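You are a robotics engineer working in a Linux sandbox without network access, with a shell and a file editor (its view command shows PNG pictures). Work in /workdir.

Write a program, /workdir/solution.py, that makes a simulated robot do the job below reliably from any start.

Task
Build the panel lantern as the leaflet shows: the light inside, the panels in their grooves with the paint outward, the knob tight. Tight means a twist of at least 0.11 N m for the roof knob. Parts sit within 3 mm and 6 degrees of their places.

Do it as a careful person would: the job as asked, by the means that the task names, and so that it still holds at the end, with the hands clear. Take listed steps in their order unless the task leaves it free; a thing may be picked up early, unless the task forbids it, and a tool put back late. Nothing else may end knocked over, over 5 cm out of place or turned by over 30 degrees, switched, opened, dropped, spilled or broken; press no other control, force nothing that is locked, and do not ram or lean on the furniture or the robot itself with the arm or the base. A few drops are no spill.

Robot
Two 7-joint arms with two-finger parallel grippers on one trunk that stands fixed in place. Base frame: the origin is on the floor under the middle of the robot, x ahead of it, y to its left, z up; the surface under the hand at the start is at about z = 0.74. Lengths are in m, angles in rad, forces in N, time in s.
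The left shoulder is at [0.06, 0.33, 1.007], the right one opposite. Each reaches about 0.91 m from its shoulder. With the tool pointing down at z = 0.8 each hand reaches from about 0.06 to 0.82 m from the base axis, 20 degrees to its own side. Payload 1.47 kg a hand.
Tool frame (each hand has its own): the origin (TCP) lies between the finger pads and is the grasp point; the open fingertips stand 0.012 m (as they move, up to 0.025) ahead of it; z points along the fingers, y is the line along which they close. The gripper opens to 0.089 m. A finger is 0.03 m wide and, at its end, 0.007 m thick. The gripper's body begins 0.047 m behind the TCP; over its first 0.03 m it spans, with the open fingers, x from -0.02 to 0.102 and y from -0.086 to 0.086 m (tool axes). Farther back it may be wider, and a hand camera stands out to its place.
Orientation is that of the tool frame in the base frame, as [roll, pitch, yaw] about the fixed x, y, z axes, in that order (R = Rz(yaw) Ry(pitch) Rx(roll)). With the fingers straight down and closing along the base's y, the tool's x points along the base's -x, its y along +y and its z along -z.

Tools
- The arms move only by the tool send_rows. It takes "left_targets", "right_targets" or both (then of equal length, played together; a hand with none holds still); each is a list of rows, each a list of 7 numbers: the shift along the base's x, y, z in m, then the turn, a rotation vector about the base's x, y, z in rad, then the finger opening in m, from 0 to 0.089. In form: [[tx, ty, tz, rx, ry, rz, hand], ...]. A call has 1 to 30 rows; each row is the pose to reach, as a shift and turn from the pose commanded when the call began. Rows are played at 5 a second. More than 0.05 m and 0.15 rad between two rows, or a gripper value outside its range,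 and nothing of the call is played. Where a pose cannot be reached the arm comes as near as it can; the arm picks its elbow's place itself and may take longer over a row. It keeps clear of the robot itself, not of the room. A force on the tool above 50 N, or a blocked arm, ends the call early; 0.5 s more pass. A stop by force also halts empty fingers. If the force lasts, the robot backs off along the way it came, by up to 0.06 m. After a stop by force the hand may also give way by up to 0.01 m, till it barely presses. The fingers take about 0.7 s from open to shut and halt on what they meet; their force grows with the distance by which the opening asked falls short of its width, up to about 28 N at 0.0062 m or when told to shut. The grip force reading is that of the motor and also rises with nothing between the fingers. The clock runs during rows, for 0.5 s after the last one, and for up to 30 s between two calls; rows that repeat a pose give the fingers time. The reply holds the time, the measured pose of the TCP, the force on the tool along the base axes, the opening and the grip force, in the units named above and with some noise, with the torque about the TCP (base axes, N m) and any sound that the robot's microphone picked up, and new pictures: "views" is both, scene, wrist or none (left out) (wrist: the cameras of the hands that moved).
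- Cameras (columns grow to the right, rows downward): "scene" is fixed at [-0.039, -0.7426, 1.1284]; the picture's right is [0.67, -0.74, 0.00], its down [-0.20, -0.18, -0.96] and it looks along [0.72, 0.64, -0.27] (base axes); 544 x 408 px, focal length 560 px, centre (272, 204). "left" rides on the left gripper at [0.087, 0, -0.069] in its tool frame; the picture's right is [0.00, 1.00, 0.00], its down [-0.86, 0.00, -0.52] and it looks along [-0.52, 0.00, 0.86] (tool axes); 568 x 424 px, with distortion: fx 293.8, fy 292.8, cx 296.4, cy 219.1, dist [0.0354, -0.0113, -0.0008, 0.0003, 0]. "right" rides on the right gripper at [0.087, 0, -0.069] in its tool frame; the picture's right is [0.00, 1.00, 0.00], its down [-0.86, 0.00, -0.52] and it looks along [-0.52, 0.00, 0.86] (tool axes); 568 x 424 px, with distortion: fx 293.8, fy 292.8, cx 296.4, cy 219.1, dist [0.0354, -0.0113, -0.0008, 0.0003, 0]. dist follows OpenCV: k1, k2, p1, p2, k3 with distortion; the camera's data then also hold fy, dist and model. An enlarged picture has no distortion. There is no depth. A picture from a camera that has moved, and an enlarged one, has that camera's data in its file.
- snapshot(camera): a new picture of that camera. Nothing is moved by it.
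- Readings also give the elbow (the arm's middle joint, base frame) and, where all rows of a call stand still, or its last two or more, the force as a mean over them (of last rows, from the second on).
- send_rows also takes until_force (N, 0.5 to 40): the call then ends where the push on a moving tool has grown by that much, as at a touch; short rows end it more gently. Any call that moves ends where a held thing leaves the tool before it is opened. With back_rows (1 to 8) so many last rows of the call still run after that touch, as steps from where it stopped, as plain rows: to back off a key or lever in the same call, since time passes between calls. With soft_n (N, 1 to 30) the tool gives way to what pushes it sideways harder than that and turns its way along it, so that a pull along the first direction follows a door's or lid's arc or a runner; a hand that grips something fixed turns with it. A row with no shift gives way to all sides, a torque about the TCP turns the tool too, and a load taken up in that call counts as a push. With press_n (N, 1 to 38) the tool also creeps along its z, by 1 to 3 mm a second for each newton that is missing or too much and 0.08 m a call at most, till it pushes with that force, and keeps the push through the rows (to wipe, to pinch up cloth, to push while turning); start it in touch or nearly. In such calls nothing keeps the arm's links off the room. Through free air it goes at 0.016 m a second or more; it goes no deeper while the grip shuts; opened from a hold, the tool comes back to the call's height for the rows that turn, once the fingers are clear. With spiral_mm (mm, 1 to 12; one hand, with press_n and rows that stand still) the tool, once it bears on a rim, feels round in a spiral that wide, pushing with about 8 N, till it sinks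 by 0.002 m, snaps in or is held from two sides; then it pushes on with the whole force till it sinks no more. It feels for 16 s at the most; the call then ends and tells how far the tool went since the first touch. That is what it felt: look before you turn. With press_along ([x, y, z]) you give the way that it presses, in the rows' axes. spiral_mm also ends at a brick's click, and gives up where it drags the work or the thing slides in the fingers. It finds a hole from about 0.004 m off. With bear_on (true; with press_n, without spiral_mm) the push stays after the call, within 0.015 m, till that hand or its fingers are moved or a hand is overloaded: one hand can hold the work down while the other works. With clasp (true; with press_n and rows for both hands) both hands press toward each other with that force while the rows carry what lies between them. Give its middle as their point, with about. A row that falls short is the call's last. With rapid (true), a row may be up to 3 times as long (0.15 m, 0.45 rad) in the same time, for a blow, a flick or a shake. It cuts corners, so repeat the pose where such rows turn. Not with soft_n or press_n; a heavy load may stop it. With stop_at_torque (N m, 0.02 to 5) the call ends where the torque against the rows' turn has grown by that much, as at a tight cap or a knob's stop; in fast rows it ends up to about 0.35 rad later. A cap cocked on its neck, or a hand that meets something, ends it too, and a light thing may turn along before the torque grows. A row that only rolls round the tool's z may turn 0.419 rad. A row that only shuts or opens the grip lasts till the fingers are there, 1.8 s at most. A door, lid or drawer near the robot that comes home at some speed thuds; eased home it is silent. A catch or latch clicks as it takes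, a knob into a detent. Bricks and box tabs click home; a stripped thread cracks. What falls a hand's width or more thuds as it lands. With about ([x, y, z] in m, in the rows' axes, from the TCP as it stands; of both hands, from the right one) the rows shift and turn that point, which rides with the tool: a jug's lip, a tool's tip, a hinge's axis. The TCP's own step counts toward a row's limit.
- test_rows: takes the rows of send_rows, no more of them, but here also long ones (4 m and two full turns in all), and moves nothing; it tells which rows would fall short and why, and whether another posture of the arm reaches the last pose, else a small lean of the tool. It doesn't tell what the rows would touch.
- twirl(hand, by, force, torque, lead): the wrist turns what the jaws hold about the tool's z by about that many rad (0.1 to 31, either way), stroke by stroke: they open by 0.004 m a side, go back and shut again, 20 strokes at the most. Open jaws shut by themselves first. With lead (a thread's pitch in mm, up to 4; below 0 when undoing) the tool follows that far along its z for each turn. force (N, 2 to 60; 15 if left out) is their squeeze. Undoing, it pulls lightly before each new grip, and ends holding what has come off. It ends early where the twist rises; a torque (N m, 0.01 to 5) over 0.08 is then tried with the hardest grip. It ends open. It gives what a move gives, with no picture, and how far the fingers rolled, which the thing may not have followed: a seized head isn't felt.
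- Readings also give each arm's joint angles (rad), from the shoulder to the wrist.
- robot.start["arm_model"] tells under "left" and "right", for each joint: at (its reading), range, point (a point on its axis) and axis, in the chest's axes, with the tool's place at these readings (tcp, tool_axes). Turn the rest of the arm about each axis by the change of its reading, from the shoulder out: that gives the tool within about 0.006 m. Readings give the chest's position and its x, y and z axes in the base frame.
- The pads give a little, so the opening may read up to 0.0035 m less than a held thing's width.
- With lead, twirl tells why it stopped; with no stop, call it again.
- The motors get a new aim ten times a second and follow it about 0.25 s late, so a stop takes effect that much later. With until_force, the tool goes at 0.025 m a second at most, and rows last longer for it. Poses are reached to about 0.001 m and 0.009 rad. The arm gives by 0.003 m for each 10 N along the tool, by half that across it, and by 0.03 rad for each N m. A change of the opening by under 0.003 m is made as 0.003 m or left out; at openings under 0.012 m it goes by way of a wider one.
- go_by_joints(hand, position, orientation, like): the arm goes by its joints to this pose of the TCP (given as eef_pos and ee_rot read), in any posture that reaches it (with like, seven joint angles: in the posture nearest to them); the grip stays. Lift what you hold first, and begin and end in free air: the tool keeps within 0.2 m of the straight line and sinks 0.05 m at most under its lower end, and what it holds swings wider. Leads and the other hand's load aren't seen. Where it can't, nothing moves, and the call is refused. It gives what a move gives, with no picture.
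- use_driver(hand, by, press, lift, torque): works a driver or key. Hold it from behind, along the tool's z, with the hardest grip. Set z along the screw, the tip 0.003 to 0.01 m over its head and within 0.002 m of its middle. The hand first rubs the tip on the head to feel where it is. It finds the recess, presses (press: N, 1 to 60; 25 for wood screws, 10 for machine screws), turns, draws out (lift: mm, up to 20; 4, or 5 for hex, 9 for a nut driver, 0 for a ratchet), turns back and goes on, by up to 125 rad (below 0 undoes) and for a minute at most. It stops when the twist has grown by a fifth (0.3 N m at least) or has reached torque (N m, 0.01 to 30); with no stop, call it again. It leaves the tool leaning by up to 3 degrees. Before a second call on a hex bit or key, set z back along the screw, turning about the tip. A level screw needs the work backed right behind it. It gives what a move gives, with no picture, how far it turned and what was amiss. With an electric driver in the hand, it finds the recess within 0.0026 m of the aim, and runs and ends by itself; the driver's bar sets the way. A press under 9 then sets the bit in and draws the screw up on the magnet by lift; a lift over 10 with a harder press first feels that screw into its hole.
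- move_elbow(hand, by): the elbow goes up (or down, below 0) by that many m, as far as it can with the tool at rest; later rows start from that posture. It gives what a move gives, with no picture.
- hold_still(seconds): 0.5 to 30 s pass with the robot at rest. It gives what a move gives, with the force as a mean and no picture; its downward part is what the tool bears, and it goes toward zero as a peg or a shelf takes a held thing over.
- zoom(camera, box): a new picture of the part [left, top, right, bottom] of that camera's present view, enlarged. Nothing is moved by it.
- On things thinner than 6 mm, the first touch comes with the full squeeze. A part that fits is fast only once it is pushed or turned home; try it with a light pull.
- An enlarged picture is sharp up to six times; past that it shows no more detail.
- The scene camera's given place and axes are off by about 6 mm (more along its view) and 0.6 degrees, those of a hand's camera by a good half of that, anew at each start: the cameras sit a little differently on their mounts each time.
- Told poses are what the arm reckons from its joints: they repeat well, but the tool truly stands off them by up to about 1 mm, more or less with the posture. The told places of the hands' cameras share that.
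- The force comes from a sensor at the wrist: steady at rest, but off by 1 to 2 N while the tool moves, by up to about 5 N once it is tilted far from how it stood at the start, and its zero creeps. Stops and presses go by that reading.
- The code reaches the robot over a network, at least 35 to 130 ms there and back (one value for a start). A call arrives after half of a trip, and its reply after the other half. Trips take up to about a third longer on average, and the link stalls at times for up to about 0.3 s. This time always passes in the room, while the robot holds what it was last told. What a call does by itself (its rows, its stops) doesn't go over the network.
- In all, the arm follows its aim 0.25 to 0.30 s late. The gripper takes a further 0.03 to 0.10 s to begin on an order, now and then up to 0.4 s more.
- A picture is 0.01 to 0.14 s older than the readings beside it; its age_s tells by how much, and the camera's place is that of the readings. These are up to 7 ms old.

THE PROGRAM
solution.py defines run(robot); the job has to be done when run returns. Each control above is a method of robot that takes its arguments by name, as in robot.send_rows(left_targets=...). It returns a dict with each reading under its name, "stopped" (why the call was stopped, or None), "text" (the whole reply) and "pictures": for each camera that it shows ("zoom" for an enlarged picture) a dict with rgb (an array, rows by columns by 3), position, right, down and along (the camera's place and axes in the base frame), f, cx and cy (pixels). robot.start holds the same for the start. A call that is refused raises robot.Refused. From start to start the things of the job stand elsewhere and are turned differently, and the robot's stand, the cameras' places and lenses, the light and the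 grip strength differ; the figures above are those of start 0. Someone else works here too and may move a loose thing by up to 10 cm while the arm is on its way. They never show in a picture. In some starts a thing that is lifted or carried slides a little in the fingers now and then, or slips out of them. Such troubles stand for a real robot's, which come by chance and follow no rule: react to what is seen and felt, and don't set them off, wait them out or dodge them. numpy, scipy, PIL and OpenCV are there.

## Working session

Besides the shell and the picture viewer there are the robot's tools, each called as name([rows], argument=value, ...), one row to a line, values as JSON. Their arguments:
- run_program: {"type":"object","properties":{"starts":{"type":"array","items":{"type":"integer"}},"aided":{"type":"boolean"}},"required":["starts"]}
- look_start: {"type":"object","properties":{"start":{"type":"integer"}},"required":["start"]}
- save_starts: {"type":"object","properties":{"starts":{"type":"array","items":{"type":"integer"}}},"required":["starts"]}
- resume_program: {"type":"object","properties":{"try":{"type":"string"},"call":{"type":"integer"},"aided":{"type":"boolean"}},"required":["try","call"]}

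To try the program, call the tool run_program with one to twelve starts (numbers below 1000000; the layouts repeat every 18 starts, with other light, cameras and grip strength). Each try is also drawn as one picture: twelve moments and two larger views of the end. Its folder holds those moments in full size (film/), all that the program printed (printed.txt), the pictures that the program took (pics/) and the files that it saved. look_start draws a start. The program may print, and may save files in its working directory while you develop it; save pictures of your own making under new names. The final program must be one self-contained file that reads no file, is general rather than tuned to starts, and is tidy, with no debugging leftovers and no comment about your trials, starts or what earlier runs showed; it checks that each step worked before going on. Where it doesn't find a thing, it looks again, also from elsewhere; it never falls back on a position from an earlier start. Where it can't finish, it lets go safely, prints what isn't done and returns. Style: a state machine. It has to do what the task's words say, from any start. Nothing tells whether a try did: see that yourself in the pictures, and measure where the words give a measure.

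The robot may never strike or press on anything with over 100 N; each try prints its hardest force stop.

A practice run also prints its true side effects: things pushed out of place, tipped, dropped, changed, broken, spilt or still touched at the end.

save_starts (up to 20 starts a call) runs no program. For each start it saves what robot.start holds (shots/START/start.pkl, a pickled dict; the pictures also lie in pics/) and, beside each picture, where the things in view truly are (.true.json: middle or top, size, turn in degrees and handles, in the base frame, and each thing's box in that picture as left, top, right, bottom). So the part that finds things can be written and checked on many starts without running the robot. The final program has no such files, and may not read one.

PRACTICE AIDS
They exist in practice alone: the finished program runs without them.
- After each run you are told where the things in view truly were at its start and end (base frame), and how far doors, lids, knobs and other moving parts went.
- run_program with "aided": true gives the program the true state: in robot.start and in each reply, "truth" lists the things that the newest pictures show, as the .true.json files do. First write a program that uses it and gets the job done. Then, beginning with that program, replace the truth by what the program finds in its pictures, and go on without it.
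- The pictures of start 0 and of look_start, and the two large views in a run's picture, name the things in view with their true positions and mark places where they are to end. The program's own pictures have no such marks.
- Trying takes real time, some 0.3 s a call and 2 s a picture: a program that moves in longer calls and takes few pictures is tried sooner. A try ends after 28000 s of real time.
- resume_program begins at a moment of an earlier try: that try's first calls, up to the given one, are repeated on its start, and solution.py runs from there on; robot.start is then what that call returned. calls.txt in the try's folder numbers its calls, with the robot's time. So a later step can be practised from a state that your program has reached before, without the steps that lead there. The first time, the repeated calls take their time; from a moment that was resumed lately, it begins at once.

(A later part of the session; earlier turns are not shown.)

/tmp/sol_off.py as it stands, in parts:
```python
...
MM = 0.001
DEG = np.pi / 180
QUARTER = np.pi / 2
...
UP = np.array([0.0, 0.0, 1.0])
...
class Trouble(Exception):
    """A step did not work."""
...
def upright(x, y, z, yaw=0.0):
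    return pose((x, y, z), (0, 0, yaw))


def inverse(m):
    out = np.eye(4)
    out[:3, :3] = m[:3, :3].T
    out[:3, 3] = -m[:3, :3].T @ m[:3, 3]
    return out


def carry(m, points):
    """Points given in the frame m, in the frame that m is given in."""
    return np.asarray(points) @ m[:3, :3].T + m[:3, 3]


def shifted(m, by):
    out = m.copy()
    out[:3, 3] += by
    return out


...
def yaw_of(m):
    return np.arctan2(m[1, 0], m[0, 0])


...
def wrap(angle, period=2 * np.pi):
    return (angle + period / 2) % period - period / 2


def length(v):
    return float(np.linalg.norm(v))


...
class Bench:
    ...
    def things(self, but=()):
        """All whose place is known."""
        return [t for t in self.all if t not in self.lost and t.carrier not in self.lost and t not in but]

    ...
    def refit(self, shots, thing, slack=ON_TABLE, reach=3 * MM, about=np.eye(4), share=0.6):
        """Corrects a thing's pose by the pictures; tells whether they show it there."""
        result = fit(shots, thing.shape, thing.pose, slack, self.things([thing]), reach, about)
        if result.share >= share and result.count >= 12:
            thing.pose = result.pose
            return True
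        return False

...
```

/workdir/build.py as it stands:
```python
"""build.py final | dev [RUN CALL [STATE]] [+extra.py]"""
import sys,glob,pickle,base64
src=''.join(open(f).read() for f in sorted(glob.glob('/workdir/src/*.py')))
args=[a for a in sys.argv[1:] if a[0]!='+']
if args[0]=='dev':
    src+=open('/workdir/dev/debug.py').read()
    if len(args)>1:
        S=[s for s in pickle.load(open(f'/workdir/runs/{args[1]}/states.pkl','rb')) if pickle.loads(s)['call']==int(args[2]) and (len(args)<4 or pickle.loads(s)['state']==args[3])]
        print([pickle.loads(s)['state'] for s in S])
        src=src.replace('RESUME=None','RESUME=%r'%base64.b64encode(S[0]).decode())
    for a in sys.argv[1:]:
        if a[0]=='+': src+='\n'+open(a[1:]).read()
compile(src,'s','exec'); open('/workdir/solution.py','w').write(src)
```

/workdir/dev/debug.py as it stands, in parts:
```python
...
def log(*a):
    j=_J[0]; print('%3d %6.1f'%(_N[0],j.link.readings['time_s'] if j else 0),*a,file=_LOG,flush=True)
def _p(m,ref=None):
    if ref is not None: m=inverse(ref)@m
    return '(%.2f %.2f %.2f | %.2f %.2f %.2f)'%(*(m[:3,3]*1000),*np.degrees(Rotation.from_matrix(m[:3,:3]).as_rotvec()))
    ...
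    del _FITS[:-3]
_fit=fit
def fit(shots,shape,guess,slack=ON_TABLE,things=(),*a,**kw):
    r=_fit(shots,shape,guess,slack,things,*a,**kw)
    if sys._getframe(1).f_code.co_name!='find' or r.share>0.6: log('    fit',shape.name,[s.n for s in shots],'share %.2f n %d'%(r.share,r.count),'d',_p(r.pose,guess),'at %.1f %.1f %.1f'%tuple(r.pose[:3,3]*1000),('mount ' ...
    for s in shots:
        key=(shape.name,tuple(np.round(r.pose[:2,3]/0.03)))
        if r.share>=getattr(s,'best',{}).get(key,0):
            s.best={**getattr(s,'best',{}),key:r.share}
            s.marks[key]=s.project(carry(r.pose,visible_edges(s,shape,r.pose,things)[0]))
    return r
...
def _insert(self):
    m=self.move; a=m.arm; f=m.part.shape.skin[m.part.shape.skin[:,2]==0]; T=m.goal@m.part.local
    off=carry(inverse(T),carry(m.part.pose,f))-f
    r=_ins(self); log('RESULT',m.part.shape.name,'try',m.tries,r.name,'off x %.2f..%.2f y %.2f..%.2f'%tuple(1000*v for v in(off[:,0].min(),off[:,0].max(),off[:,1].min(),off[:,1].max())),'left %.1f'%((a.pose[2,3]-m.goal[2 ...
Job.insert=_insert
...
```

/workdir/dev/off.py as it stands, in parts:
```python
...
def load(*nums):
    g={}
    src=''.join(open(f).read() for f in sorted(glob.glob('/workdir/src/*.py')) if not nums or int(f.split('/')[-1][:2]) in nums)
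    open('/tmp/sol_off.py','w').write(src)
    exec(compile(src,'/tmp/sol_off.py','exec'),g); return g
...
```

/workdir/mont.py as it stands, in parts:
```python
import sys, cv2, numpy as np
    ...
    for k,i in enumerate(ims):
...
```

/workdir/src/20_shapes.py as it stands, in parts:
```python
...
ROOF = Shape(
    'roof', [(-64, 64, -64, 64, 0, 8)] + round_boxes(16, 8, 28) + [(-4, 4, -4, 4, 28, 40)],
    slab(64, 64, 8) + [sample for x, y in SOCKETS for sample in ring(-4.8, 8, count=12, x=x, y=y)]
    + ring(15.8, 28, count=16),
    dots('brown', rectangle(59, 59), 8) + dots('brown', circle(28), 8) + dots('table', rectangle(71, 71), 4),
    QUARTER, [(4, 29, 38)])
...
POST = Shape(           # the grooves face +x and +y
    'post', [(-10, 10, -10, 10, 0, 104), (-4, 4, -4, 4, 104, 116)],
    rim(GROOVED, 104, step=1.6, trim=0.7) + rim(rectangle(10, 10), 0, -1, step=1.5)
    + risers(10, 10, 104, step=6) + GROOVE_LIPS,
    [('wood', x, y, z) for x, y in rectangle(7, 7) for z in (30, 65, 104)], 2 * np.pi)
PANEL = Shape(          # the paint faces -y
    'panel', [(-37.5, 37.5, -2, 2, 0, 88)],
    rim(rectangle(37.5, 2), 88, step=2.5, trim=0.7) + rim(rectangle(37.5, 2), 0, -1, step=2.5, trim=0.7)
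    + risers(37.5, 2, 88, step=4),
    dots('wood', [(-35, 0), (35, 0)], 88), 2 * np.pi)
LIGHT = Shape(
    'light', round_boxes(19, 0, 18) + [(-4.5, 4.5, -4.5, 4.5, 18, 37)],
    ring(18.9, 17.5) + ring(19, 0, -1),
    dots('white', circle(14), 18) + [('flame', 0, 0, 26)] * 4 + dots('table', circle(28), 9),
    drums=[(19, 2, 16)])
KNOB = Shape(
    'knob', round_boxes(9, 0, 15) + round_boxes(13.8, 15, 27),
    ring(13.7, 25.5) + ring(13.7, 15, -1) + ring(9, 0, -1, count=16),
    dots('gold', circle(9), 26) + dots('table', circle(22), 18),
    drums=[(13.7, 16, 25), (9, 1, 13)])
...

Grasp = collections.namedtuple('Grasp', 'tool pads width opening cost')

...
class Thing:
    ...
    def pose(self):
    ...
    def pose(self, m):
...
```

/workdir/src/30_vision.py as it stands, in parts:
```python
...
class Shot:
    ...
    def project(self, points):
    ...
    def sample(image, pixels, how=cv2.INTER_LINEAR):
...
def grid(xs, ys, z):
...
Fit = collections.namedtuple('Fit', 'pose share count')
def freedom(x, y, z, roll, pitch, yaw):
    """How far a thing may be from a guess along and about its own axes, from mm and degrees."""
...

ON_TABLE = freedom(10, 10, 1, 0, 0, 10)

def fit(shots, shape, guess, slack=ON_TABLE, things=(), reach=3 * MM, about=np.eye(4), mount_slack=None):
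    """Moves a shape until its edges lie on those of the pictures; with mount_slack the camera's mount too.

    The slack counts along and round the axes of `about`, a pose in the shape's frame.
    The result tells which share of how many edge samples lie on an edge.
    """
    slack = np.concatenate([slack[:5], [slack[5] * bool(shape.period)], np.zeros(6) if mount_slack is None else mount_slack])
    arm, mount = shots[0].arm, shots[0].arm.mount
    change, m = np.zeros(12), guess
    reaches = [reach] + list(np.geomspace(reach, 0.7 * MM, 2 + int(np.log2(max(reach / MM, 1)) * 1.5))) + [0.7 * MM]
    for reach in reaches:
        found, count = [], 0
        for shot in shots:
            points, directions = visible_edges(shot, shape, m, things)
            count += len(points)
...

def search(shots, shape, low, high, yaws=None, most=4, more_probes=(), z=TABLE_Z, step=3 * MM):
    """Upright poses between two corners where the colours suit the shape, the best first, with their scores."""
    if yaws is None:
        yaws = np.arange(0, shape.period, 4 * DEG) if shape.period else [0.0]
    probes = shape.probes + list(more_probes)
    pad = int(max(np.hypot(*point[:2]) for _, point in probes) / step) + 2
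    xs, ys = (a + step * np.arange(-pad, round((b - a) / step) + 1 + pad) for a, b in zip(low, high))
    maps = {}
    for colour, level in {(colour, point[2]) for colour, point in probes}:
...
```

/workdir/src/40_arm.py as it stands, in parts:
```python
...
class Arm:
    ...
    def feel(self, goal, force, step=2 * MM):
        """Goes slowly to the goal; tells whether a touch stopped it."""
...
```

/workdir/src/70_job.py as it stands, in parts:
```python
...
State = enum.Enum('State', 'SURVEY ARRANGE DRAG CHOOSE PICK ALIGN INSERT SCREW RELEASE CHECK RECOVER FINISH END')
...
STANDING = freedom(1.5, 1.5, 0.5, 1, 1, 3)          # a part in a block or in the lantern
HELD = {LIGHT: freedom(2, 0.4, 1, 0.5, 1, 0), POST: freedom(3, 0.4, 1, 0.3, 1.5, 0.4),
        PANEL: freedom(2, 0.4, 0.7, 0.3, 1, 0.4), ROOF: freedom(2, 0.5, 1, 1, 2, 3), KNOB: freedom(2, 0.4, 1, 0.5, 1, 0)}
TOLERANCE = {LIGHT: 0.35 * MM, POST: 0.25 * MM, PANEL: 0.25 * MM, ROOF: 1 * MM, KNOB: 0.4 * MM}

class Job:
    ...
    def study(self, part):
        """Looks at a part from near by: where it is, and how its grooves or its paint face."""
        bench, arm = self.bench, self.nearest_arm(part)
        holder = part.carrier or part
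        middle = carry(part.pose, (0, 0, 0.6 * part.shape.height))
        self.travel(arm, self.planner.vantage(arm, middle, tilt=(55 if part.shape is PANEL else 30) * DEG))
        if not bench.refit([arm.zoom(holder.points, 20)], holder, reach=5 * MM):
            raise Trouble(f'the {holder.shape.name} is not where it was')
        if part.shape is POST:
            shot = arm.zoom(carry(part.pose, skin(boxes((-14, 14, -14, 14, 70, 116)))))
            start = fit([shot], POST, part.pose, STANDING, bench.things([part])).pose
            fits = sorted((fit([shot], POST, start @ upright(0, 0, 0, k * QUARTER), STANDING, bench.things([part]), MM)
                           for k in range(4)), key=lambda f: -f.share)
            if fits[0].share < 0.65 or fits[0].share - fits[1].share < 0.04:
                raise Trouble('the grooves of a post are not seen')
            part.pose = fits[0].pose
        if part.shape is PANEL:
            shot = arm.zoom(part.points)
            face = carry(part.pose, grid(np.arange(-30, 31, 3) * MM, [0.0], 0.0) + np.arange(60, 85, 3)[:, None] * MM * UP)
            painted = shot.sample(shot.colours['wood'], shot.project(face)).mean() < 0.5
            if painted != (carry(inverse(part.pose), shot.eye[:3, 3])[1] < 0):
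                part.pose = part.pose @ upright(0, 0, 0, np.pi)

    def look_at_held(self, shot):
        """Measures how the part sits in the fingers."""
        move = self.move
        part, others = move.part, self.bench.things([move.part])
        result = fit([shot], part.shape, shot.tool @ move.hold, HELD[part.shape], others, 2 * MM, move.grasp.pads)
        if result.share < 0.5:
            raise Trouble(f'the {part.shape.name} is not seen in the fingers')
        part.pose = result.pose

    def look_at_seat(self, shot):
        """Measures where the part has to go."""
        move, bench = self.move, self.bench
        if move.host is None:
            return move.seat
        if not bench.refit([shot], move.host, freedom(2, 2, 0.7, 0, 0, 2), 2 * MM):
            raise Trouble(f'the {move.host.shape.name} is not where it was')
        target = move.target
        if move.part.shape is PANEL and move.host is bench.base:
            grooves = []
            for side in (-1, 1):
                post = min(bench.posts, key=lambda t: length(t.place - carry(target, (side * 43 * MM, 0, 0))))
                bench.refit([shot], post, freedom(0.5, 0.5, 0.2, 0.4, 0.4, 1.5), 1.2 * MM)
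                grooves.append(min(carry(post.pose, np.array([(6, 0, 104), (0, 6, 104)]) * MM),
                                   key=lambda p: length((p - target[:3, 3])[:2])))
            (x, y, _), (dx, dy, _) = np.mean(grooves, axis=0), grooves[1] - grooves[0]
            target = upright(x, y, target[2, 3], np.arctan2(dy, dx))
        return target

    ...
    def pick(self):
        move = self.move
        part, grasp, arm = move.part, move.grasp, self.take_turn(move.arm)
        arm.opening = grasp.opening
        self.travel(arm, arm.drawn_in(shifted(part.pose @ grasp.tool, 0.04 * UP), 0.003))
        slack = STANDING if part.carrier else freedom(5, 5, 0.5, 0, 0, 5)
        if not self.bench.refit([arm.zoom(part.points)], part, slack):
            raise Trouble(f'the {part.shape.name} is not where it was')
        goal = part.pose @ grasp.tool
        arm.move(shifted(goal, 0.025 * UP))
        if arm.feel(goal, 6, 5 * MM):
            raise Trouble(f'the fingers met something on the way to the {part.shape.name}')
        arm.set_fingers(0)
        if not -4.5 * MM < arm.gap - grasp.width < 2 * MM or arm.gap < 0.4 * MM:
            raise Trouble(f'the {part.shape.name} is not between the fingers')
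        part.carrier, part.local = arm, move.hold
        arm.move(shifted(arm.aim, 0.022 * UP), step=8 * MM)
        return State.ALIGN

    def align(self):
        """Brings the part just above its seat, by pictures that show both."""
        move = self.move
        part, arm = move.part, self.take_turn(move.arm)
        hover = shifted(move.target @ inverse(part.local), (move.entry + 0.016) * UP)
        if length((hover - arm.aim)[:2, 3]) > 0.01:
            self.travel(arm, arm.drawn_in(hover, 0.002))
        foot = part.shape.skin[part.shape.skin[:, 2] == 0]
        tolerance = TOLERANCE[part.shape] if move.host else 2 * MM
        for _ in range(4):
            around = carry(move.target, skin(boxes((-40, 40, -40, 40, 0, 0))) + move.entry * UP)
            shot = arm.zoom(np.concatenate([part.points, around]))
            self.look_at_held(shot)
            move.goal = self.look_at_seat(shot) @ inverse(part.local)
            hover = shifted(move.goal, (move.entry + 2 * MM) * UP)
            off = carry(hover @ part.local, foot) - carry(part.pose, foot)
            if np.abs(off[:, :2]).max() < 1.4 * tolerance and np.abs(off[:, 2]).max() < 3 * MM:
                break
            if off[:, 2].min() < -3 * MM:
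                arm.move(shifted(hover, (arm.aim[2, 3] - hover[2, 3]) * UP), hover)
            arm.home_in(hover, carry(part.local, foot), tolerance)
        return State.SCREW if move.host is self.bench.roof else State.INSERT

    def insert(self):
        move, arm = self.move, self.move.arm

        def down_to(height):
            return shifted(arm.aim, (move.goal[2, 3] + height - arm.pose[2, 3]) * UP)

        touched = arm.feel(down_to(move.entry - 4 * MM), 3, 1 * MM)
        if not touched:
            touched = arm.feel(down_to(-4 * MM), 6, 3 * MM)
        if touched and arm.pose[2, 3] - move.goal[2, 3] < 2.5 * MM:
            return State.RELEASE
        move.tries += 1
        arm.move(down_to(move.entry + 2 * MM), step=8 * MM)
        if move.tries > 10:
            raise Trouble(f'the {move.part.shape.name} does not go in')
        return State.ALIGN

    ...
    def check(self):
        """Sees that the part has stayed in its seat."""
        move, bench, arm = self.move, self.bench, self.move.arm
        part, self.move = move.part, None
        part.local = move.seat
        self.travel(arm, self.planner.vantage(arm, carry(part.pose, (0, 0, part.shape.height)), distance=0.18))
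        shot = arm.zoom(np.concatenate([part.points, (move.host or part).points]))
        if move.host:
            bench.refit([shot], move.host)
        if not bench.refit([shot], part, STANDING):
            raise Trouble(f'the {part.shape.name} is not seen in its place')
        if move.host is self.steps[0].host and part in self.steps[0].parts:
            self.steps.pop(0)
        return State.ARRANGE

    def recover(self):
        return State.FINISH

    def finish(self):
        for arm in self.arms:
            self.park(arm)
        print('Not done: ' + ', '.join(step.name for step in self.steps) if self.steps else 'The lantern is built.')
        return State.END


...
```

View /workdir/pics/a.png

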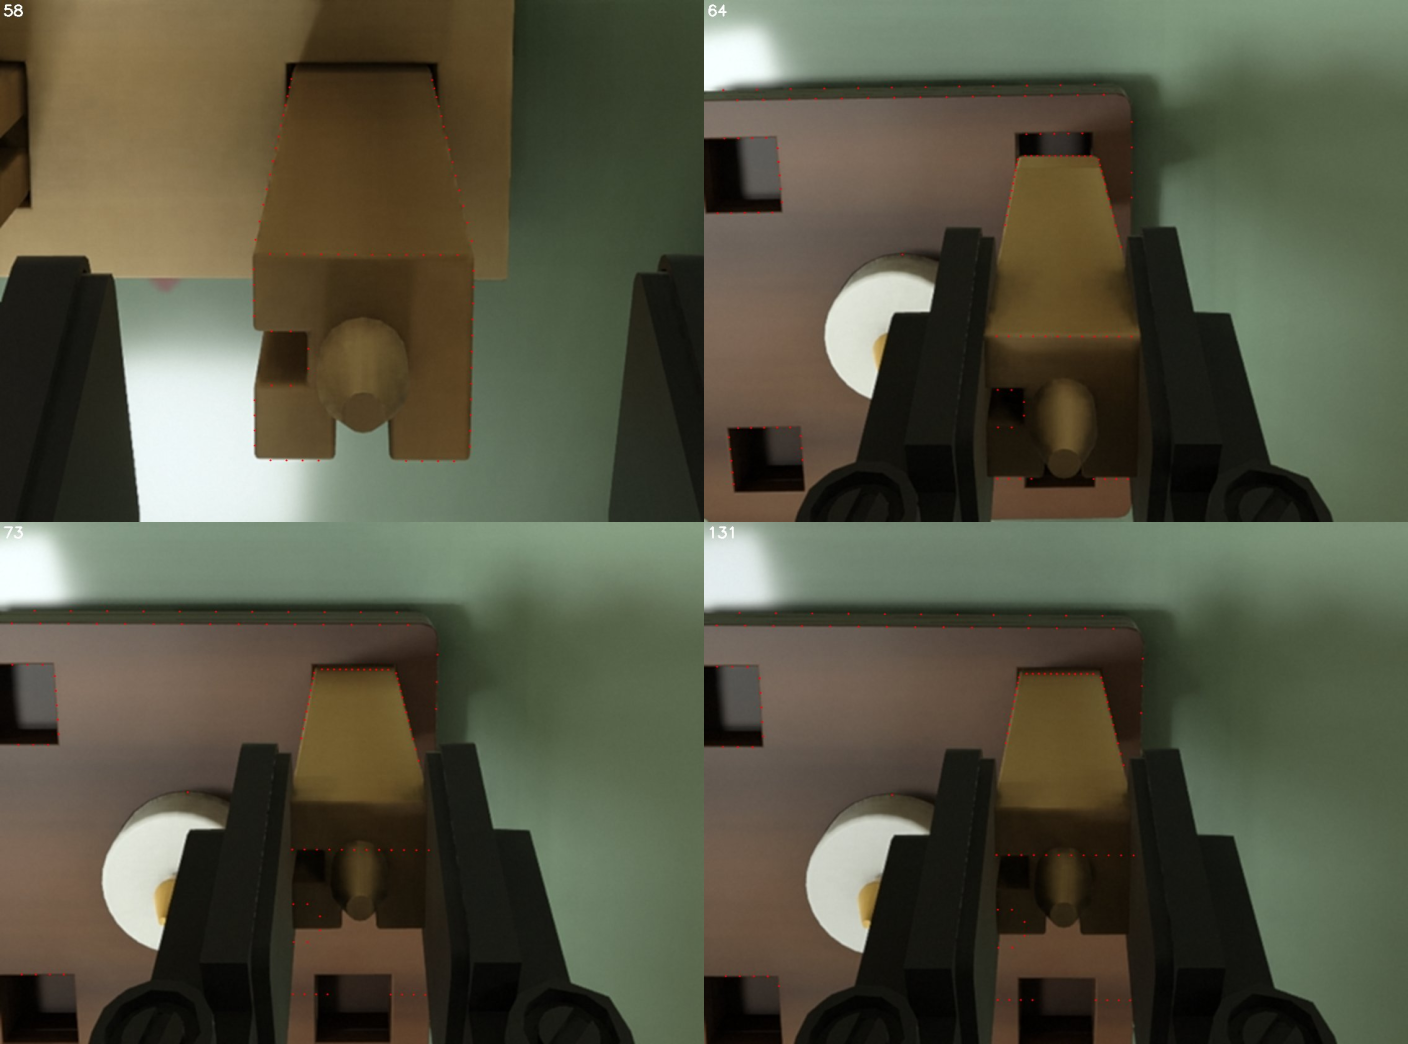

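```bash
cd /workdir && grep -n -A22 " DRAG" runs/012_start0/log.txt | cut -c1-200 | head -40; echo; grep -B9 "TROUBLE" runs/012_start14/log.txt | cut -c1-170;  echo; grep -B9 "TROUBLE" runs/012_start11/log.txt | cut -c1-170
```

```text
67: 44   88.2 DRAG the light 
68- 45   94.3    send_ r 13  at 704.6 -38.4 822.8 h/t/r 24.3 0.1 -0.1 F [ 0.5 -0.1  0. ] Tz -0.01 gap 0.0 q3 -0.37 q7 -0.12/-0.00 
69- 46   94.3     fit base [46] share 0.95 n 135 d (-0.08 1.78 -2.78 | 0.00 0.00 -0.07) at 705.0 -36.1 739.8 
70- 47   95.7    send_ r 2  at 704.4 -36.0 792.0 h/t/r 24.3 0.2 -0.1 F [ 0.6 -0.3  0.2] Tz -0.01 gap 0.0 q3 -0.36 q7 -0.12/-0.00 
71- 48   98.0    send_ r 8 {'until_force': 4} at 704.8 -36.0 776.2 h/t/r 24.3 0.2 0.0 F [ 0.3 -0.3  0.5] Tz -0.01 gap 0.0 q3 -0.35 q7 -0.12/-0.00 
72- 48   98.0 TROUBLE the fingers did not find the recess
73- 48   98.0 RECOVER the light 
74- 48   98.0 FINISH the light 
75- 49  102.9    send_ r 21  at 379.6 -419.9 1079.7 h/t/r 0.2 29.9 0.2 F [1.2 0.1 0.3] Tz -0.02 gap 0.0 q3 -0.51 q7 0.15/0.28 
76- 49  102.9 END

 45   85.6 ARRANGE post 1 
 45   85.6 CHOOSE post 1 
 46   87.7    send_ r 6  at 585.7 -148.2 933.3 h/t/r 19.0 29.9 0.3 F [-0.8  0.6  0.3] Tz -0.05 gap 51.5 q3 -0.81 q7 -0.15/-0.00 
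 47   87.7     fit post block [47] share 1.00 n 40 d (-1.00 1.04 -0.49 | 0.00 0.00 0.23) at 653.6 -109.7 738.5 
 48   87.7     fit post [48] share 0.95 n 44 d (-0.13 -0.01 0.21 | -0.01 -0.07 0.13) at 619.7 -135.4 746.7 
 48   87.7     fit post [48] share 0.95 n 44 d (-0.02 -0.01 0.19 | -0.01 0.01 0.00) at 619.7 -135.4 746.9 
 48   87.7     fit post [48] share 0.98 n 46 d (-0.01 0.03 0.23 | 0.03 0.01 0.04) at 619.7 -135.4 746.9 
 48   87.7     fit post [48] share 0.91 n 46 d (0.03 -0.00 0.22 | 0.01 -0.04 -0.04) at 619.7 -135.4 746.9 
 48   87.7     fit post [48] share 0.84 n 44 d (-0.01 -0.02 0.17 | -0.03 -0.02 -0.10) at 619.7 -135.4 746.9 
 48   87.7 TROUBLE the grooves of a post are not seen

 68  112.3     fit post [68] share 0.92 n 74 d (-0.06 0.29 -0.09 | 0.22 -0.13 -0.48) at 658.7 -230.4 747.7 
 69  113.5    send_ r 2  at 654.4 -231.1 874.3 h/t/r 2.3 19.9 -0.2 F [ 0.   0.1 -0.2] Tz 0.0 gap 40.4 q3 -0.64 q7 -0.13/-0.14 
 70  115.0    send_ r 5 {'until_force': 6} at 654.4 -231.4 849.0 h/t/r 2.4 19.9 -0.2 F [-0.1  0.   0. ] Tz 0.01 gap 40.0 q3 -0.59 q7 -0.16/-0.14 
 71  116.0    send_ r 1  at 654.8 -231.0 849.1 h/t/r 2.3 19.9 -0.2 F [-0.3  0.3 -0.3] Tz 0.01 gap 20.0 q3 -0.59 q7 -0.16/-0.15 
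 72  117.4    send_ r 4  at 654.5 -231.4 871.7 h/t/r 2.3 19.9 -0.2 F [-0.5  0.1 -0.5] Tz -0.01 gap 20.0 q3 -0.62 q7 -0.13/-0.14 
 72  117.4 ALIGN post 1 right post try 0
 73  122.6    send_ r 23  at 585.6 52.5 879.8 h/t/r 101.3 20.2 -0.0 F [-0.2  0.2 -0.1] Tz 0.0 gap 20.0 q3 -0.24 q7 -1.55/1.23 
 74  122.6     fit post [74] share 0.98 n 60 d (0.53 2.09 0.19 | 0.32 -0.28 0.16) at 584.6 55.3 778.4 
 74  122.6     fit base [74] share 0.56 n 61 d (-0.39 0.84 -0.05 | 0.00 0.00 0.41) at 550.1 7.0 739.6 
 74  122.6 TROUBLE the base is not where it was
```

```bash
cd /workdir && python3 mont.py pics/a.png 2 0.62 runs/012_start0/ov_046.jpg runs/012_start14/ov_048.jpg runs/012_start11/ov_074.jpg runs/012_start11/ov_068.jpg; grep "fit base\|fit light" runs/012_start11/log.txt | cut -c1-200; grep "fit base" runs/012_start0/log.txt | cut -c1-200
```

```text
  4    7.9     fit base [4] share 0.99 n 170 d (-2.25 -0.50 -1.14 | 0.00 0.00 -0.68) at 553.9 8.0 738.9 
  4    7.9     fit base [4] share 0.99 n 170 d (-2.25 -0.50 -1.14 | 0.00 0.00 -0.68) at 553.9 8.0 738.9 
  7   14.5     fit base [7] share 1.00 n 160 d (-3.02 0.24 -0.13 | 0.00 0.00 -0.09) at 550.9 7.7 738.7 mount (0.13 -0.22 -2.07 | -0.01 0.31 0.00)
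  9   17.0     fit base [7, 9] share 1.00 n 319 d (-1.87 -1.78 0.01 | 0.00 0.00 0.05) at 549.4 5.6 738.7 mount (0.22 1.76 -1.97 | -0.11 0.49 -0.04)
 11   19.5     fit base [7, 9, 11] share 0.99 n 478 d (0.05 -0.20 0.96 | 0.00 0.00 -0.03) at 549.5 5.4 739.7 mount (1.19 1.25 -2.98 | -0.24 0.31 -0.01)
 13   24.5     fit base [7, 9, 11, 13] share 0.98 n 634 d (0.14 -0.27 -0.16 | 0.00 0.00 0.36) at 549.7 5.1 739.5 mount (1.33 -0.33 -2.66 | -0.63 0.32 -0.37)
 15   27.1     fit base [7, 9, 11, 13, 15] share 0.91 n 811 d (0.07 -0.25 -0.16 | 0.00 0.00 0.68) at 549.8 4.9 739.4 mount (0.91 1.28 -2.66 | -0.32 0.43 -1.04)
 15   27.1     fit base [2] share 1.00 n 169 d (-0.53 2.12 1.95 | 0.00 0.00 -0.70) at 552.0 8.0 742.0 
 15   27.1     fit base [2] share 1.00 n 169 d (-0.53 2.12 1.95 | 0.00 0.00 -0.70) at 552.0 8.0 742.0 
 18   35.6     fit base [18] share 0.97 n 164 d (3.04 0.89 0.17 | 0.00 0.00 0.03) at 554.9 9.4 742.1 mount (0.25 0.11 2.74 | 0.03 -0.31 -0.01)
 20   38.0     fit base [18, 20] share 0.98 n 323 d (-5.04 -2.01 -0.03 | 0.00 0.00 -0.02) at 550.3 6.5 742.1 mount (4.86 1.92 3.10 | -0.07 -0.22 -0.00)
 22   40.6     fit base [18, 20, 22] share 0.98 n 455 d (0.15 0.17 -1.73 | 0.00 0.00 0.42) at 550.4 6.7 740.4 mount (4.89 1.80 4.78 | -0.08 -0.28 -0.43)
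 24   45.6     fit base [18, 20, 22, 24] share 0.99 n 616 d (0.07 -0.06 -0.18 | 0.00 0.00 0.20) at 550.5 6.6 740.2 mount (4.15 2.14 4.89 | 0.02 -0.10 -0.62)
 26   48.3     fit base [18, 20, 22, 24, 26] share 0.97 n 773 d (0.00 -0.29 -0.68 | 0.00 0.00 -0.17) at 550.6 6.3 739.5 mount (5.29 2.70 5.47 | 0.17 -0.31 -0.46)
 26   48.3     fit base [2, 4] share 0.83 n 344 d (0.82 -0.57 -1.33 | 0.00 0.00 0.10) at 551.5 5.9 738.2 
 26   48.3     fit light [2, 4] share 0.75 n 52 d (1.68 -0.63 0.10 | 0.00 0.00 0.00) at 590.7 260.4 740.1 
 26   48.3     fit light [2, 4] share 0.75 n 52 d (1.68 -0.63 0.10 | 0.00 0.00 0.00) at 590.7 260.4 740.1 
 26   48.3     fit light [2, 4] share 0.64 n 55 d (-1.09 -1.84 -0.06 | 0.00 0.00 0.00) at 794.9 -307.8 739.9 
 26   48.3     fit light [2, 4] share 0.64 n 55 d (-1.10 -1.83 -0.07 | 0.00 0.00 0.00) at 794.9 -307.8 739.9 
 30   61.0     fit base [28, 30] share 0.82 n 341 d (-0.06 -0.62 -0.49 | 0.00 0.00 -0.06) at 551.6 5.3 737.7 
 30   61.0     fit light [28, 30] share 0.83 n 46 d (-0.09 -0.56 -0.08 | 0.00 0.00 0.00) at 590.6 259.8 740.0 
 34   66.2     fit base [32, 34] share 0.76 n 320 d (0.83 0.93 1.33 | 0.00 0.00 -0.01) at 552.2 6.4 739.0 
 34   66.2     fit light [32, 34] share 0.81 n 48 d (0.50 0.05 -0.00 | 0.00 0.00 0.00) at 591.1 259.9 740.0 
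 37   71.1     fit light [37] share 1.00 n 32 d (-0.56 -0.16 0.88 | 0.00 0.00 0.00) at 590.5 259.7 740.9 
 39   74.3     fit light [39] share 1.00 n 51 d (-0.49 -0.10 0.30 | 0.00 0.00 0.00) at 590.0 259.6 741.2 
 45   84.7     fit light [45] share 0.97 n 34 d (0.31 0.03 1.51 | -0.18 0.11 0.00) at 552.3 6.9 778.0 
 45   84.7     fit base [45] share 0.99 n 82 d (-2.10 0.90 0.43 | 0.00 0.00 0.05) at 549.9 6.9 739.4 
 50   89.6     fit light [50] share 1.00 n 22 d (-0.54 -0.21 1.15 | -0.57 0.91 -0.00) at 549.3 7.6 762.6 
 50   89.6     fit base [50] share 0.98 n 60 d (0.13 0.04 0.11 | 0.00 0.00 -0.02) at 550.0 6.9 739.5 
 56   95.7     fit light [56] share 1.00 n 22 d (-0.83 -0.42 1.09 | -0.49 0.73 0.00) at 550.0 7.1 762.7 
 56   95.7     fit base [56] share 0.94 n 54 d (-0.05 0.05 0.08 | 0.00 0.00 0.03) at 550.0 7.0 739.6 
 62  104.1     fit base [62] share 0.99 n 148 d (0.49 -0.77 0.01 | 0.00 0.00 -0.12) at 550.6 6.3 739.6 
 62  104.1     fit light [62] share 1.00 n 32 d (0.39 0.13 0.38 | 0.04 0.08 0.00) at 550.8 5.9 756.0 
 74  122.6     fit base [74] share 0.56 n 61 d (-0.39 0.84 -0.05 | 0.00 0.00 0.41) at 550.1 7.0 739.6 
  4    8.8     fit base [4] share 0.89 n 190 d (0.50 0.19 -1.40 | 0.00 0.00 -0.39) at 703.5 -38.8 738.6 
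  4    8.8     fit base [4] share 0.89 n 190 d (0.50 0.19 -1.40 | 0.00 0.00 -0.39) at 703.5 -38.8 738.6 
  7   16.2     fit base [7] share 1.00 n 162 d (0.28 1.07 -0.18 | 0.00 0.00 -0.05) at 703.8 -37.8 738.4 mount (0.08 0.10 -2.85 | 0.10 -0.01 -0.00)
  9   18.6     fit base [7, 9] share 1.00 n 321 d (1.02 1.55 0.00 | 0.00 0.00 0.01) at 704.9 -36.3 738.4 mount (-0.89 -1.21 -2.93 | 0.16 0.00 -0.01)
 11   21.4     fit base [7, 9, 11] share 0.97 n 500 d (0.06 -0.12 0.72 | 0.00 0.00 0.14) at 705.0 -36.4 739.1 mount (-0.26 -1.59 -3.66 | 0.07 -0.11 -0.16)
 13   26.6     fit base [7, 9, 11, 13] share 0.98 n 656 d (0.00 -0.00 0.00 | 0.00 0.00 0.03) at 705.0 -36.4 739.1 mount (-0.35 -1.62 -3.65 | 0.07 -0.09 -0.19)
 15   29.3     fit base [7, 9, 11, 13, 15] share 0.96 n 836 d (-0.06 0.09 0.24 | 0.00 0.00 -0.19) at 704.9 -36.3 739.4 mount (-0.29 -2.29 -3.97 | -0.07 -0.11 0.00)
 15   29.3     fit base [2] share 0.95 n 192 d (-0.58 0.29 1.45 | 0.00 0.00 -0.40) at 705.4 -38.7 741.5 
 15   29.3     fit base [2] share 0.95 n 192 d (-0.58 0.29 1.45 | 0.00 0.00 -0.40) at 705.4 -38.7 741.5 
 18   38.5     fit base [18] share 0.99 n 160 d (-1.48 2.28 0.05 | 0.00 0.00 0.12) at 704.0 -36.3 741.5 mount (0.12 -0.22 0.80 | -0.13 -0.09 -0.00)
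 20   40.9     fit base [18, 20] share 1.00 n 319 d (0.99 -0.80 -0.02 | 0.00 0.00 -0.04) at 705.0 -37.2 741.5 mount (0.70 -1.23 0.67 | -0.07 -0.16 0.01)
 22   43.5     fit base [18, 20, 22] share 0.97 n 499 d (-0.03 0.10 -0.97 | 0.00 0.00 -0.15) at 705.0 -37.1 740.5 mount (0.96 -1.37 1.62 | -0.12 -0.24 0.14)
 24   48.7     fit base [18, 20, 22, 24] share 0.97 n 656 d (0.10 -0.06 -0.18 | 0.00 0.00 0.05) at 705.1 -37.2 740.3 mount (0.08 -1.05 1.83 | -0.02 -0.02 0.13)
 26   51.3     fit base [18, 20, 22, 24, 26] share 0.98 n 807 d (-0.03 0.07 0.12 | 0.00 0.00 0.02) at 705.0 -37.1 740.5 mount (-0.25 -1.21 1.69 | -0.07 0.04 0.13)
 26   51.3     fit base [2, 4] share 0.92 n 382 d (-0.02 -0.79 2.09 | 0.00 0.00 -0.04) at 705.0 -37.9 742.5 
 46   94.3     fit base [46] share 0.95 n 135 d (-0.08 1.78 -2.78 | 0.00 0.00 -0.07) at 705.0 -36.1 739.8 
```

View /workdir/pics/a.png

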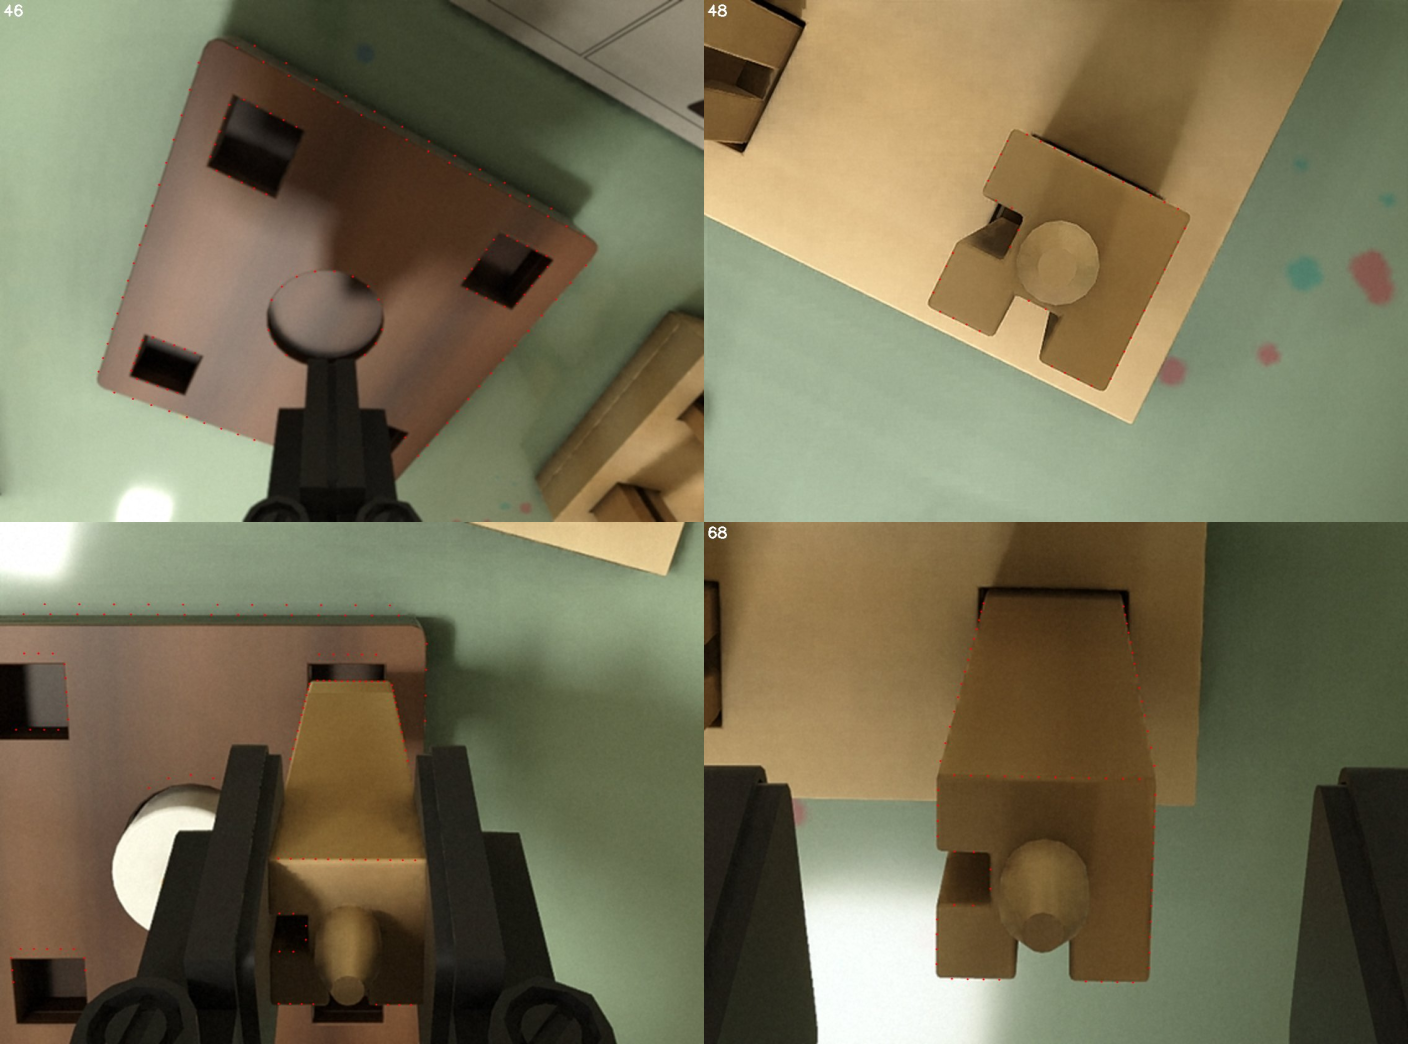

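```bash
cd /workdir && ls shots/3 shots/3/pics; python3 -c "
import json
d=json.load(open('shots/3/pics/000_scene.true.json'))
d=d if isinstance(d,list) else d.get('things',d)
for t in d: print(json.dumps(t)[:330])
"; cat dev/truth.py dev/off.py; cat runs/012_start0/calls.txt | tail -5
```

```text
shots/3:
pics
start.pkl

shots/3/pics:
000_left.json
000_left.png
000_left.true.json
000_right.json
000_right.png
000_right.true.json
000_scene.json
000_scene.png
000_scene.true.json
{"name": "lantern base", "centre": [0.574, -0.025, 0.751], "size": [0.128, 0.128, 0.022], "yaw": 171.0, "tilt": 0, "foot_top_z": [0.74, 0.762], "box": [236, 217, 324, 267]}
{"name": "battery tea light", "centre": [0.723, 0.277, 0.758], "size": [0.038, 0.038, 0.037], "yaw": 86.0, "tilt": 0, "foot_top_z": [0.74, 0.777], "box": [270, 165, 286, 183]}
{"name": "grooved post", "centre": [0.633, -0.183, 0.806], "size": [0.02, 0.02, 0.116], "yaw": -90.0, "tilt": 0, "foot_top_z": [0.748, 0.864], "box": [347, 210, 368, 272]}
{"name": "grooved post", "centre": [0.633, -0.243, 0.806], "size": [0.02, 0.02, 0.116], "yaw": 90.0, "tilt": 0, "foot_top_z": [0.748, 0.864], "box": [368, 225, 391, 290]}
{"name": "grooved post", "centre": [0.693, -0.183, 0.806], "size": [0.02, 0.02, 0.116], "yaw": 0.0, "tilt": 0, "foot_top_z": [0.748, 0.864], "box": [380, 203, 399, 262]}
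{"name": "grooved post", "centre": [0.693, -0.243, 0.806], "size": [0.02, 0.02, 0.116], "yaw": -180.0, "tilt": 0, "foot_top_z": [0.748, 0.864], "box": [400, 218, 424, 281]}
{"name": "poured panel", "centre": [0.499, 0.188, 0.792], "size": [0.075, 0.004, 0.088], "yaw": -102.0, "tilt": 1, "foot_top_z": [0.748, 0.836], "box": [195, 161, 204, 208]}
{"name": "poured panel", "centre": [0.545, 0.178, 0.792], "size": [0.075, 0.004, 0.088], "yaw": -102.0, "tilt": 1, "foot_top_z": [0.748, 0.836], "box": [218, 159, 226, 206]}
{"name": "poured panel", "centre": [0.587, 0.169, 0.792], "size": [0.075, 0.004, 0.088], "yaw": -102.0, "tilt": 1, "foot_top_z": [0.748, 0.836], "box": [237, 158, 248, 204]}
{"name": "poured panel", "centre": [0.633, 0.16, 0.792], "size": [0.075, 0.004, 0.088], "yaw": -102.0, "tilt": 1, "foot_top_z": [0.748, 0.836], "box": [260, 156, 270, 202]}
{"name": "lantern roof", "centre": [0.565, -0.362, 0.76], "size": [0.128, 0.128, 0.04], "yaw": -14.0, "tilt": 0, "foot_top_z": [0.74, 0.78], "box": [326, 318, 454, 395]}
{"name": "roof knob", "centre": [0.729, -0.324, 0.754], "size": [0.028, 0.028, 0.029], "yaw": 134.0, "tilt": 0, "foot_top_z": [0.74, 0.769], "box": [452, 290, 473, 313]}
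{"name": "slotted block", "centre": [0.566, 0.174, 0.751], "size": [0.1, 0.18, 0.022], "yaw": -102.0, "tilt": 0, "foot_top_z": [0.74, 0.762], "box": [187, 186, 280, 221]}
{"name": "post block", "centre": [0.663, -0.213, 0.752], "size": [0.104, 0.104, 0.024], "yaw": -90.0, "tilt": 0, "foot_top_z": [0.74, 0.764], "box": [336, 255, 429, 309]}
import json,pickle,numpy as np
def load(s):
    th={}
    for c in('scene','left','right'):
        for t in json.load(open(f'/workdir/shots/{s}/pics/000_{c}.true.json'))['things']:
            th[(t['name'],tuple(t['centre']))]=t
    out={}
    for k in sorted(th): out.setdefault(k[0],[]).append(th[k])
    return out
def start(s): return pickle.load(open(f'/workdir/shots/{s}/start.pkl','rb'))
import sys,pickle,glob,time,numpy as np,cv2
sys.path[:0]=['/workdir','/workdir/dev']
from mont import mont
def load(*nums):
    g={}
    src=''.join(open(f).read() for f in sorted(glob.glob('/workdir/src/*.py')) if not nums or int(f.split('/')[-1][:2]) in nums)
    open('/tmp/sol_off.py','w').write(src)
    exec(compile(src,'/tmp/sol_off.py','exec'),g); return g
class FakeArm:
    def __init__(s,tool,gap=0.089): s.pose=tool; s.gap=gap; s.mount=np.eye(4); s.table_colour=None
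NAMES={'base':'lantern base','roof':'lantern roof','post block':'post block','panel block':'slotted block','light':'battery tea light','knob':'roof knob','post':'grooved post','panel':'poured panel'}
def draw(g,shot,items,k=2,things=()):
    im=cv2.resize(shot.rgb[...,::-1].astype(np.uint8),None,fx=k,fy=k,interpolation=cv2.INTER_CUBIC)
    for shape,m in items:
        if len(shape.edges): pts=g['visible_edges'](shot,shape,m,things)[0]
        else: pts=np.array([p for c,p in shape.probes])
        for p in shot.project(g['carry'](m,pts)): cv2.circle(im,tuple(np.round(((p+.5)*k-.5)*16).astype(int).tolist()),18,(0,0,255),-1,cv2.LINE_AA,4)
    return im
45 94.3 s send_rows
46 94.4 s zoom
47 95.7 s send_rows
48 98.0 s send_rows
49 102.9 s send_rows
```

```bash
cd /workdir && python3 - <<'E'
import re
def sub(f,a,b):
    s=open(f).read(); assert s.count(a)==1,(f,a,s.count(a)); open(f,'w').write(s.replace(a,b))
J='src/70_job.py'
sub(J,'''            start = fit([shot], POST, part.pose, STANDING, bench.things([part])).pose
            fits = sorted((fit([shot], POST, start @ upright(0, 0, 0, k * QUARTER), STANDING, bench.things([part]), MM)
                           for k in range(4)), key=lambda f: -f.share)
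            if fits[0].share < 0.65 or fits[0].share - fits[1].share < 0.04:
                raise Trouble('the grooves of a post are not seen')
            part.pose = fits[0].pose
''','''            if not bench.refit([shot], part, STANDING):
                raise Trouble('a post is not where it was')
            part.pose = grooves_ahead(shot, part.pose)
''')
sub(J,'''        result = fit([shot], part.shape, shot.tool @ move.hold, HELD[part.shape], others, 2 * MM, move.grasp.pads)
        if result.share < 0.5:
            raise Trouble(f'the {part.shape.name} is not seen in the fingers')
        part.pose = result.pose
''','''        pads, best = move.grasp.pads, Fit(None, 0.0, 0)
        for down, swing in SLIDES:
            guess = shot.tool @ move.hold @ pads @ pose((0, 0, -down), (0, swing, 0)) @ inverse(pads)
            result = fit([shot], part.shape, guess, HELD[part.shape], others, 2.5 * MM, pads)
            if result.share > best.share + 0.05 and result.count >= 12:
                best = result
                if down or swing:
                    slid = inverse(shot.tool) @ result.pose
            if best.share > 0.88:
                break
        if best.share < 0.5:
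            raise Trouble(f'the {part.shape.name} is not seen in the fingers')
        part.pose = best.pose
        move.hold = locals().get('slid', move.hold)
''')
sub(J,"freedom(2, 2, 0.7, 0, 0, 2), 2 * MM)","freedom(3, 3, 0.7, 0, 0, 2), 5 * MM)")
sub(J,'''HELD = {LIGHT: freedom(2, 0.4, 1, 0.5, 1, 0), POST: freedom(3, 0.4, 1, 0.3, 1.5, 0.4),
        PANEL: freedom(2, 0.4, 0.7, 0.3, 1, 0.4), ROOF: freedom(2, 0.5, 1, 1, 2, 3), KNOB: freedom(2, 0.4, 1, 0.5, 1, 0)}
''','''HELD = {LIGHT: freedom(2, 1.5, 0.2, 0.3, 0.5, 0), POST: freedom(3, 1.5, 1, 0.5, 1.5, 0.6),
        PANEL: freedom(2, 1.5, 0.3, 0.5, 0.7, 0.5), ROOF: freedom(2, 1.5, 1, 1, 2, 3), KNOB: freedom(2, 1.5, 0.2, 0.3, 0.5, 0)}
SLIDES = [(down * MM, swing * DEG) for swing in (0, 5, -5, 10, -10) for down in range(0, 21, 4)]
''')
sub(J,"hover = shifted(move.goal, (move.entry + 2 * MM) * UP)","hover = shifted(move.goal, (move.entry + 3 * MM) * UP)")
sub(J,'''            if np.abs(off[:, :2]).max() < 1.4 * tolerance and np.abs(off[:, 2]).max() < 3 * MM:
                break
''','''            inside = off[:, 2].min() > 6 * MM and np.abs(off[:, :2]).max() < 2 * MM
            if inside or np.abs(off[:, :2]).max() < 1.4 * tolerance and np.abs(off[:, 2]).max() < 2 * MM:
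                break
''')
sub(J,'''        touched = arm.feel(down_to(move.entry - 4 * MM), 3, 1 * MM)
        if not touched:
            touched = arm.feel(down_to(-4 * MM), 6, 3 * MM)
        if touched and arm.pose[2, 3] - move.goal[2, 3] < 2.5 * MM:
            return State.RELEASE
        move.tries += 1
        arm.move(down_to(move.entry + 2 * MM), step=8 * MM)
''','''        touched = arm.pose[2, 3] - move.goal[2, 3] > move.entry and arm.feel(down_to(move.entry - 4 * MM), 3, 1 * MM)
        if not touched:
            touched = arm.feel(down_to(-4 * MM), 6, 3 * MM)
        move.left = arm.pose[2, 3] - move.goal[2, 3]
        if touched and move.left < 3 * MM:
            return State.RELEASE
        move.tries += 1
        arm.move(down_to(move.entry + 3 * MM), step=8 * MM)
''')
sub(J,"slack = STANDING if part.carrier else freedom(5, 5, 0.5, 0, 0, 5)","slack = STANDING if part.carrier else freedom(5, 5, 0, 0, 0, 5)")
sub(J,'''    def recover(self):
        return State.FINISH
''','''    def recover(self):
        move = self.move
        if move and move.part.carrier is move.arm:
            if move.arm.gap < move.grasp.width - 3.6 * MM:
                return State.FINISH
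        else:
            self.move = None
        return State.SURVEY if self.troubles < 4 else State.FINISH
''')
sub('src/30_vision.py','''def search(shots''','''def grooves_ahead(shot, m):
    """A post's pose, turned by quarters until its grooves are those that the shot shows from above."""
    steps = []
    for k in range(4):
        walls = grid(np.arange(6, 9.1, 0.5), [-3.5, -1.5, 1.5, 3.5], 104) * MM
        colours = np.log(shot.sample(shot.rgb, shot.project(carry(m @ upright(0, 0, 0, k * QUARTER), walls))) + 5)
        steps.append(np.abs(colours[:, ::2] - colours[:, 1::2]).mean())
    k = max(range(4), key=lambda k: min(steps[k], steps[(k + 1) % 4]))
    if min(steps[k], steps[(k + 1) % 4]) < 1.6 * max(steps[k - 1], steps[k - 2]):
        raise Trouble('the grooves of a post are not seen')
    return m @ upright(0, 0, 0, k * QUARTER)


def search(shots''')
sub('src/20_shapes.py',"ON_TABLE" if False else "Grasp = collections","Grasp = collections")
sub('src/30_vision.py',"slack = np.concatenate([slack[:5], [slack[5] * bool(shape.period)], np.zeros(6) if mount_slack is None else mount_slack])",
"slack = np.concatenate([slack, np.zeros(6) if mount_slack is None else mount_slack])\n    if not shape.period:\n        slack[5] = 0\n    if shape in (LIGHT, KNOB) and slack[3] == 0:\n        slack[2] = 0")
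D='dev/debug.py'
sub(D,"'left %.1f'%((a.pose[2,3]-m.goal[2,3])*1000)","'left %.1f'%(m.left*1000)")
sub(D,",('mount '+_p(shots[0].arm.mount)) if 'mount_slack' in kw else '')",",('mount '+_p(shots[0].arm.mount)) if 'mount_slack' in kw else '',_vs(shape,r.pose))")
sub(D,"_fit=fit\n",'''_NAMES={'base':'lantern base','roof':'lantern roof','post block':'post block','panel block':'slotted block','light':'battery tea light','knob':'roof knob','post':'grooved post','panel':'poured panel'}
def _vs(shape,m):
    T=_TRUTH[0]
    if not T: return ''
    if isinstance(T,dict): T=T.get('things',sum((v if isinstance(v,list) else v.get('things',[]) for v in T.values() if isinstance(v,(list,dict))),[]))
    c=carry(m,(0,0,0.0145 if shape is KNOB else shape.height/2)); T=[t for t in T if t['name']==_NAMES.get(shape.name)]
    if not T: return 'T?'
    t=min(T,key=lambda t:length(t['centre']-c))
    return 'T %.1f %.1f %.1f y%.0f t%s'%(*((t['centre']-c)*1000),np.degrees(wrap(t['yaw']*DEG-yaw_of(m),shape.period or 1e-6)),t['tilt'])
_ga=grooves_ahead
_fit=fit
''')
E
python3 build.py dev
```

```text
(no output)
```

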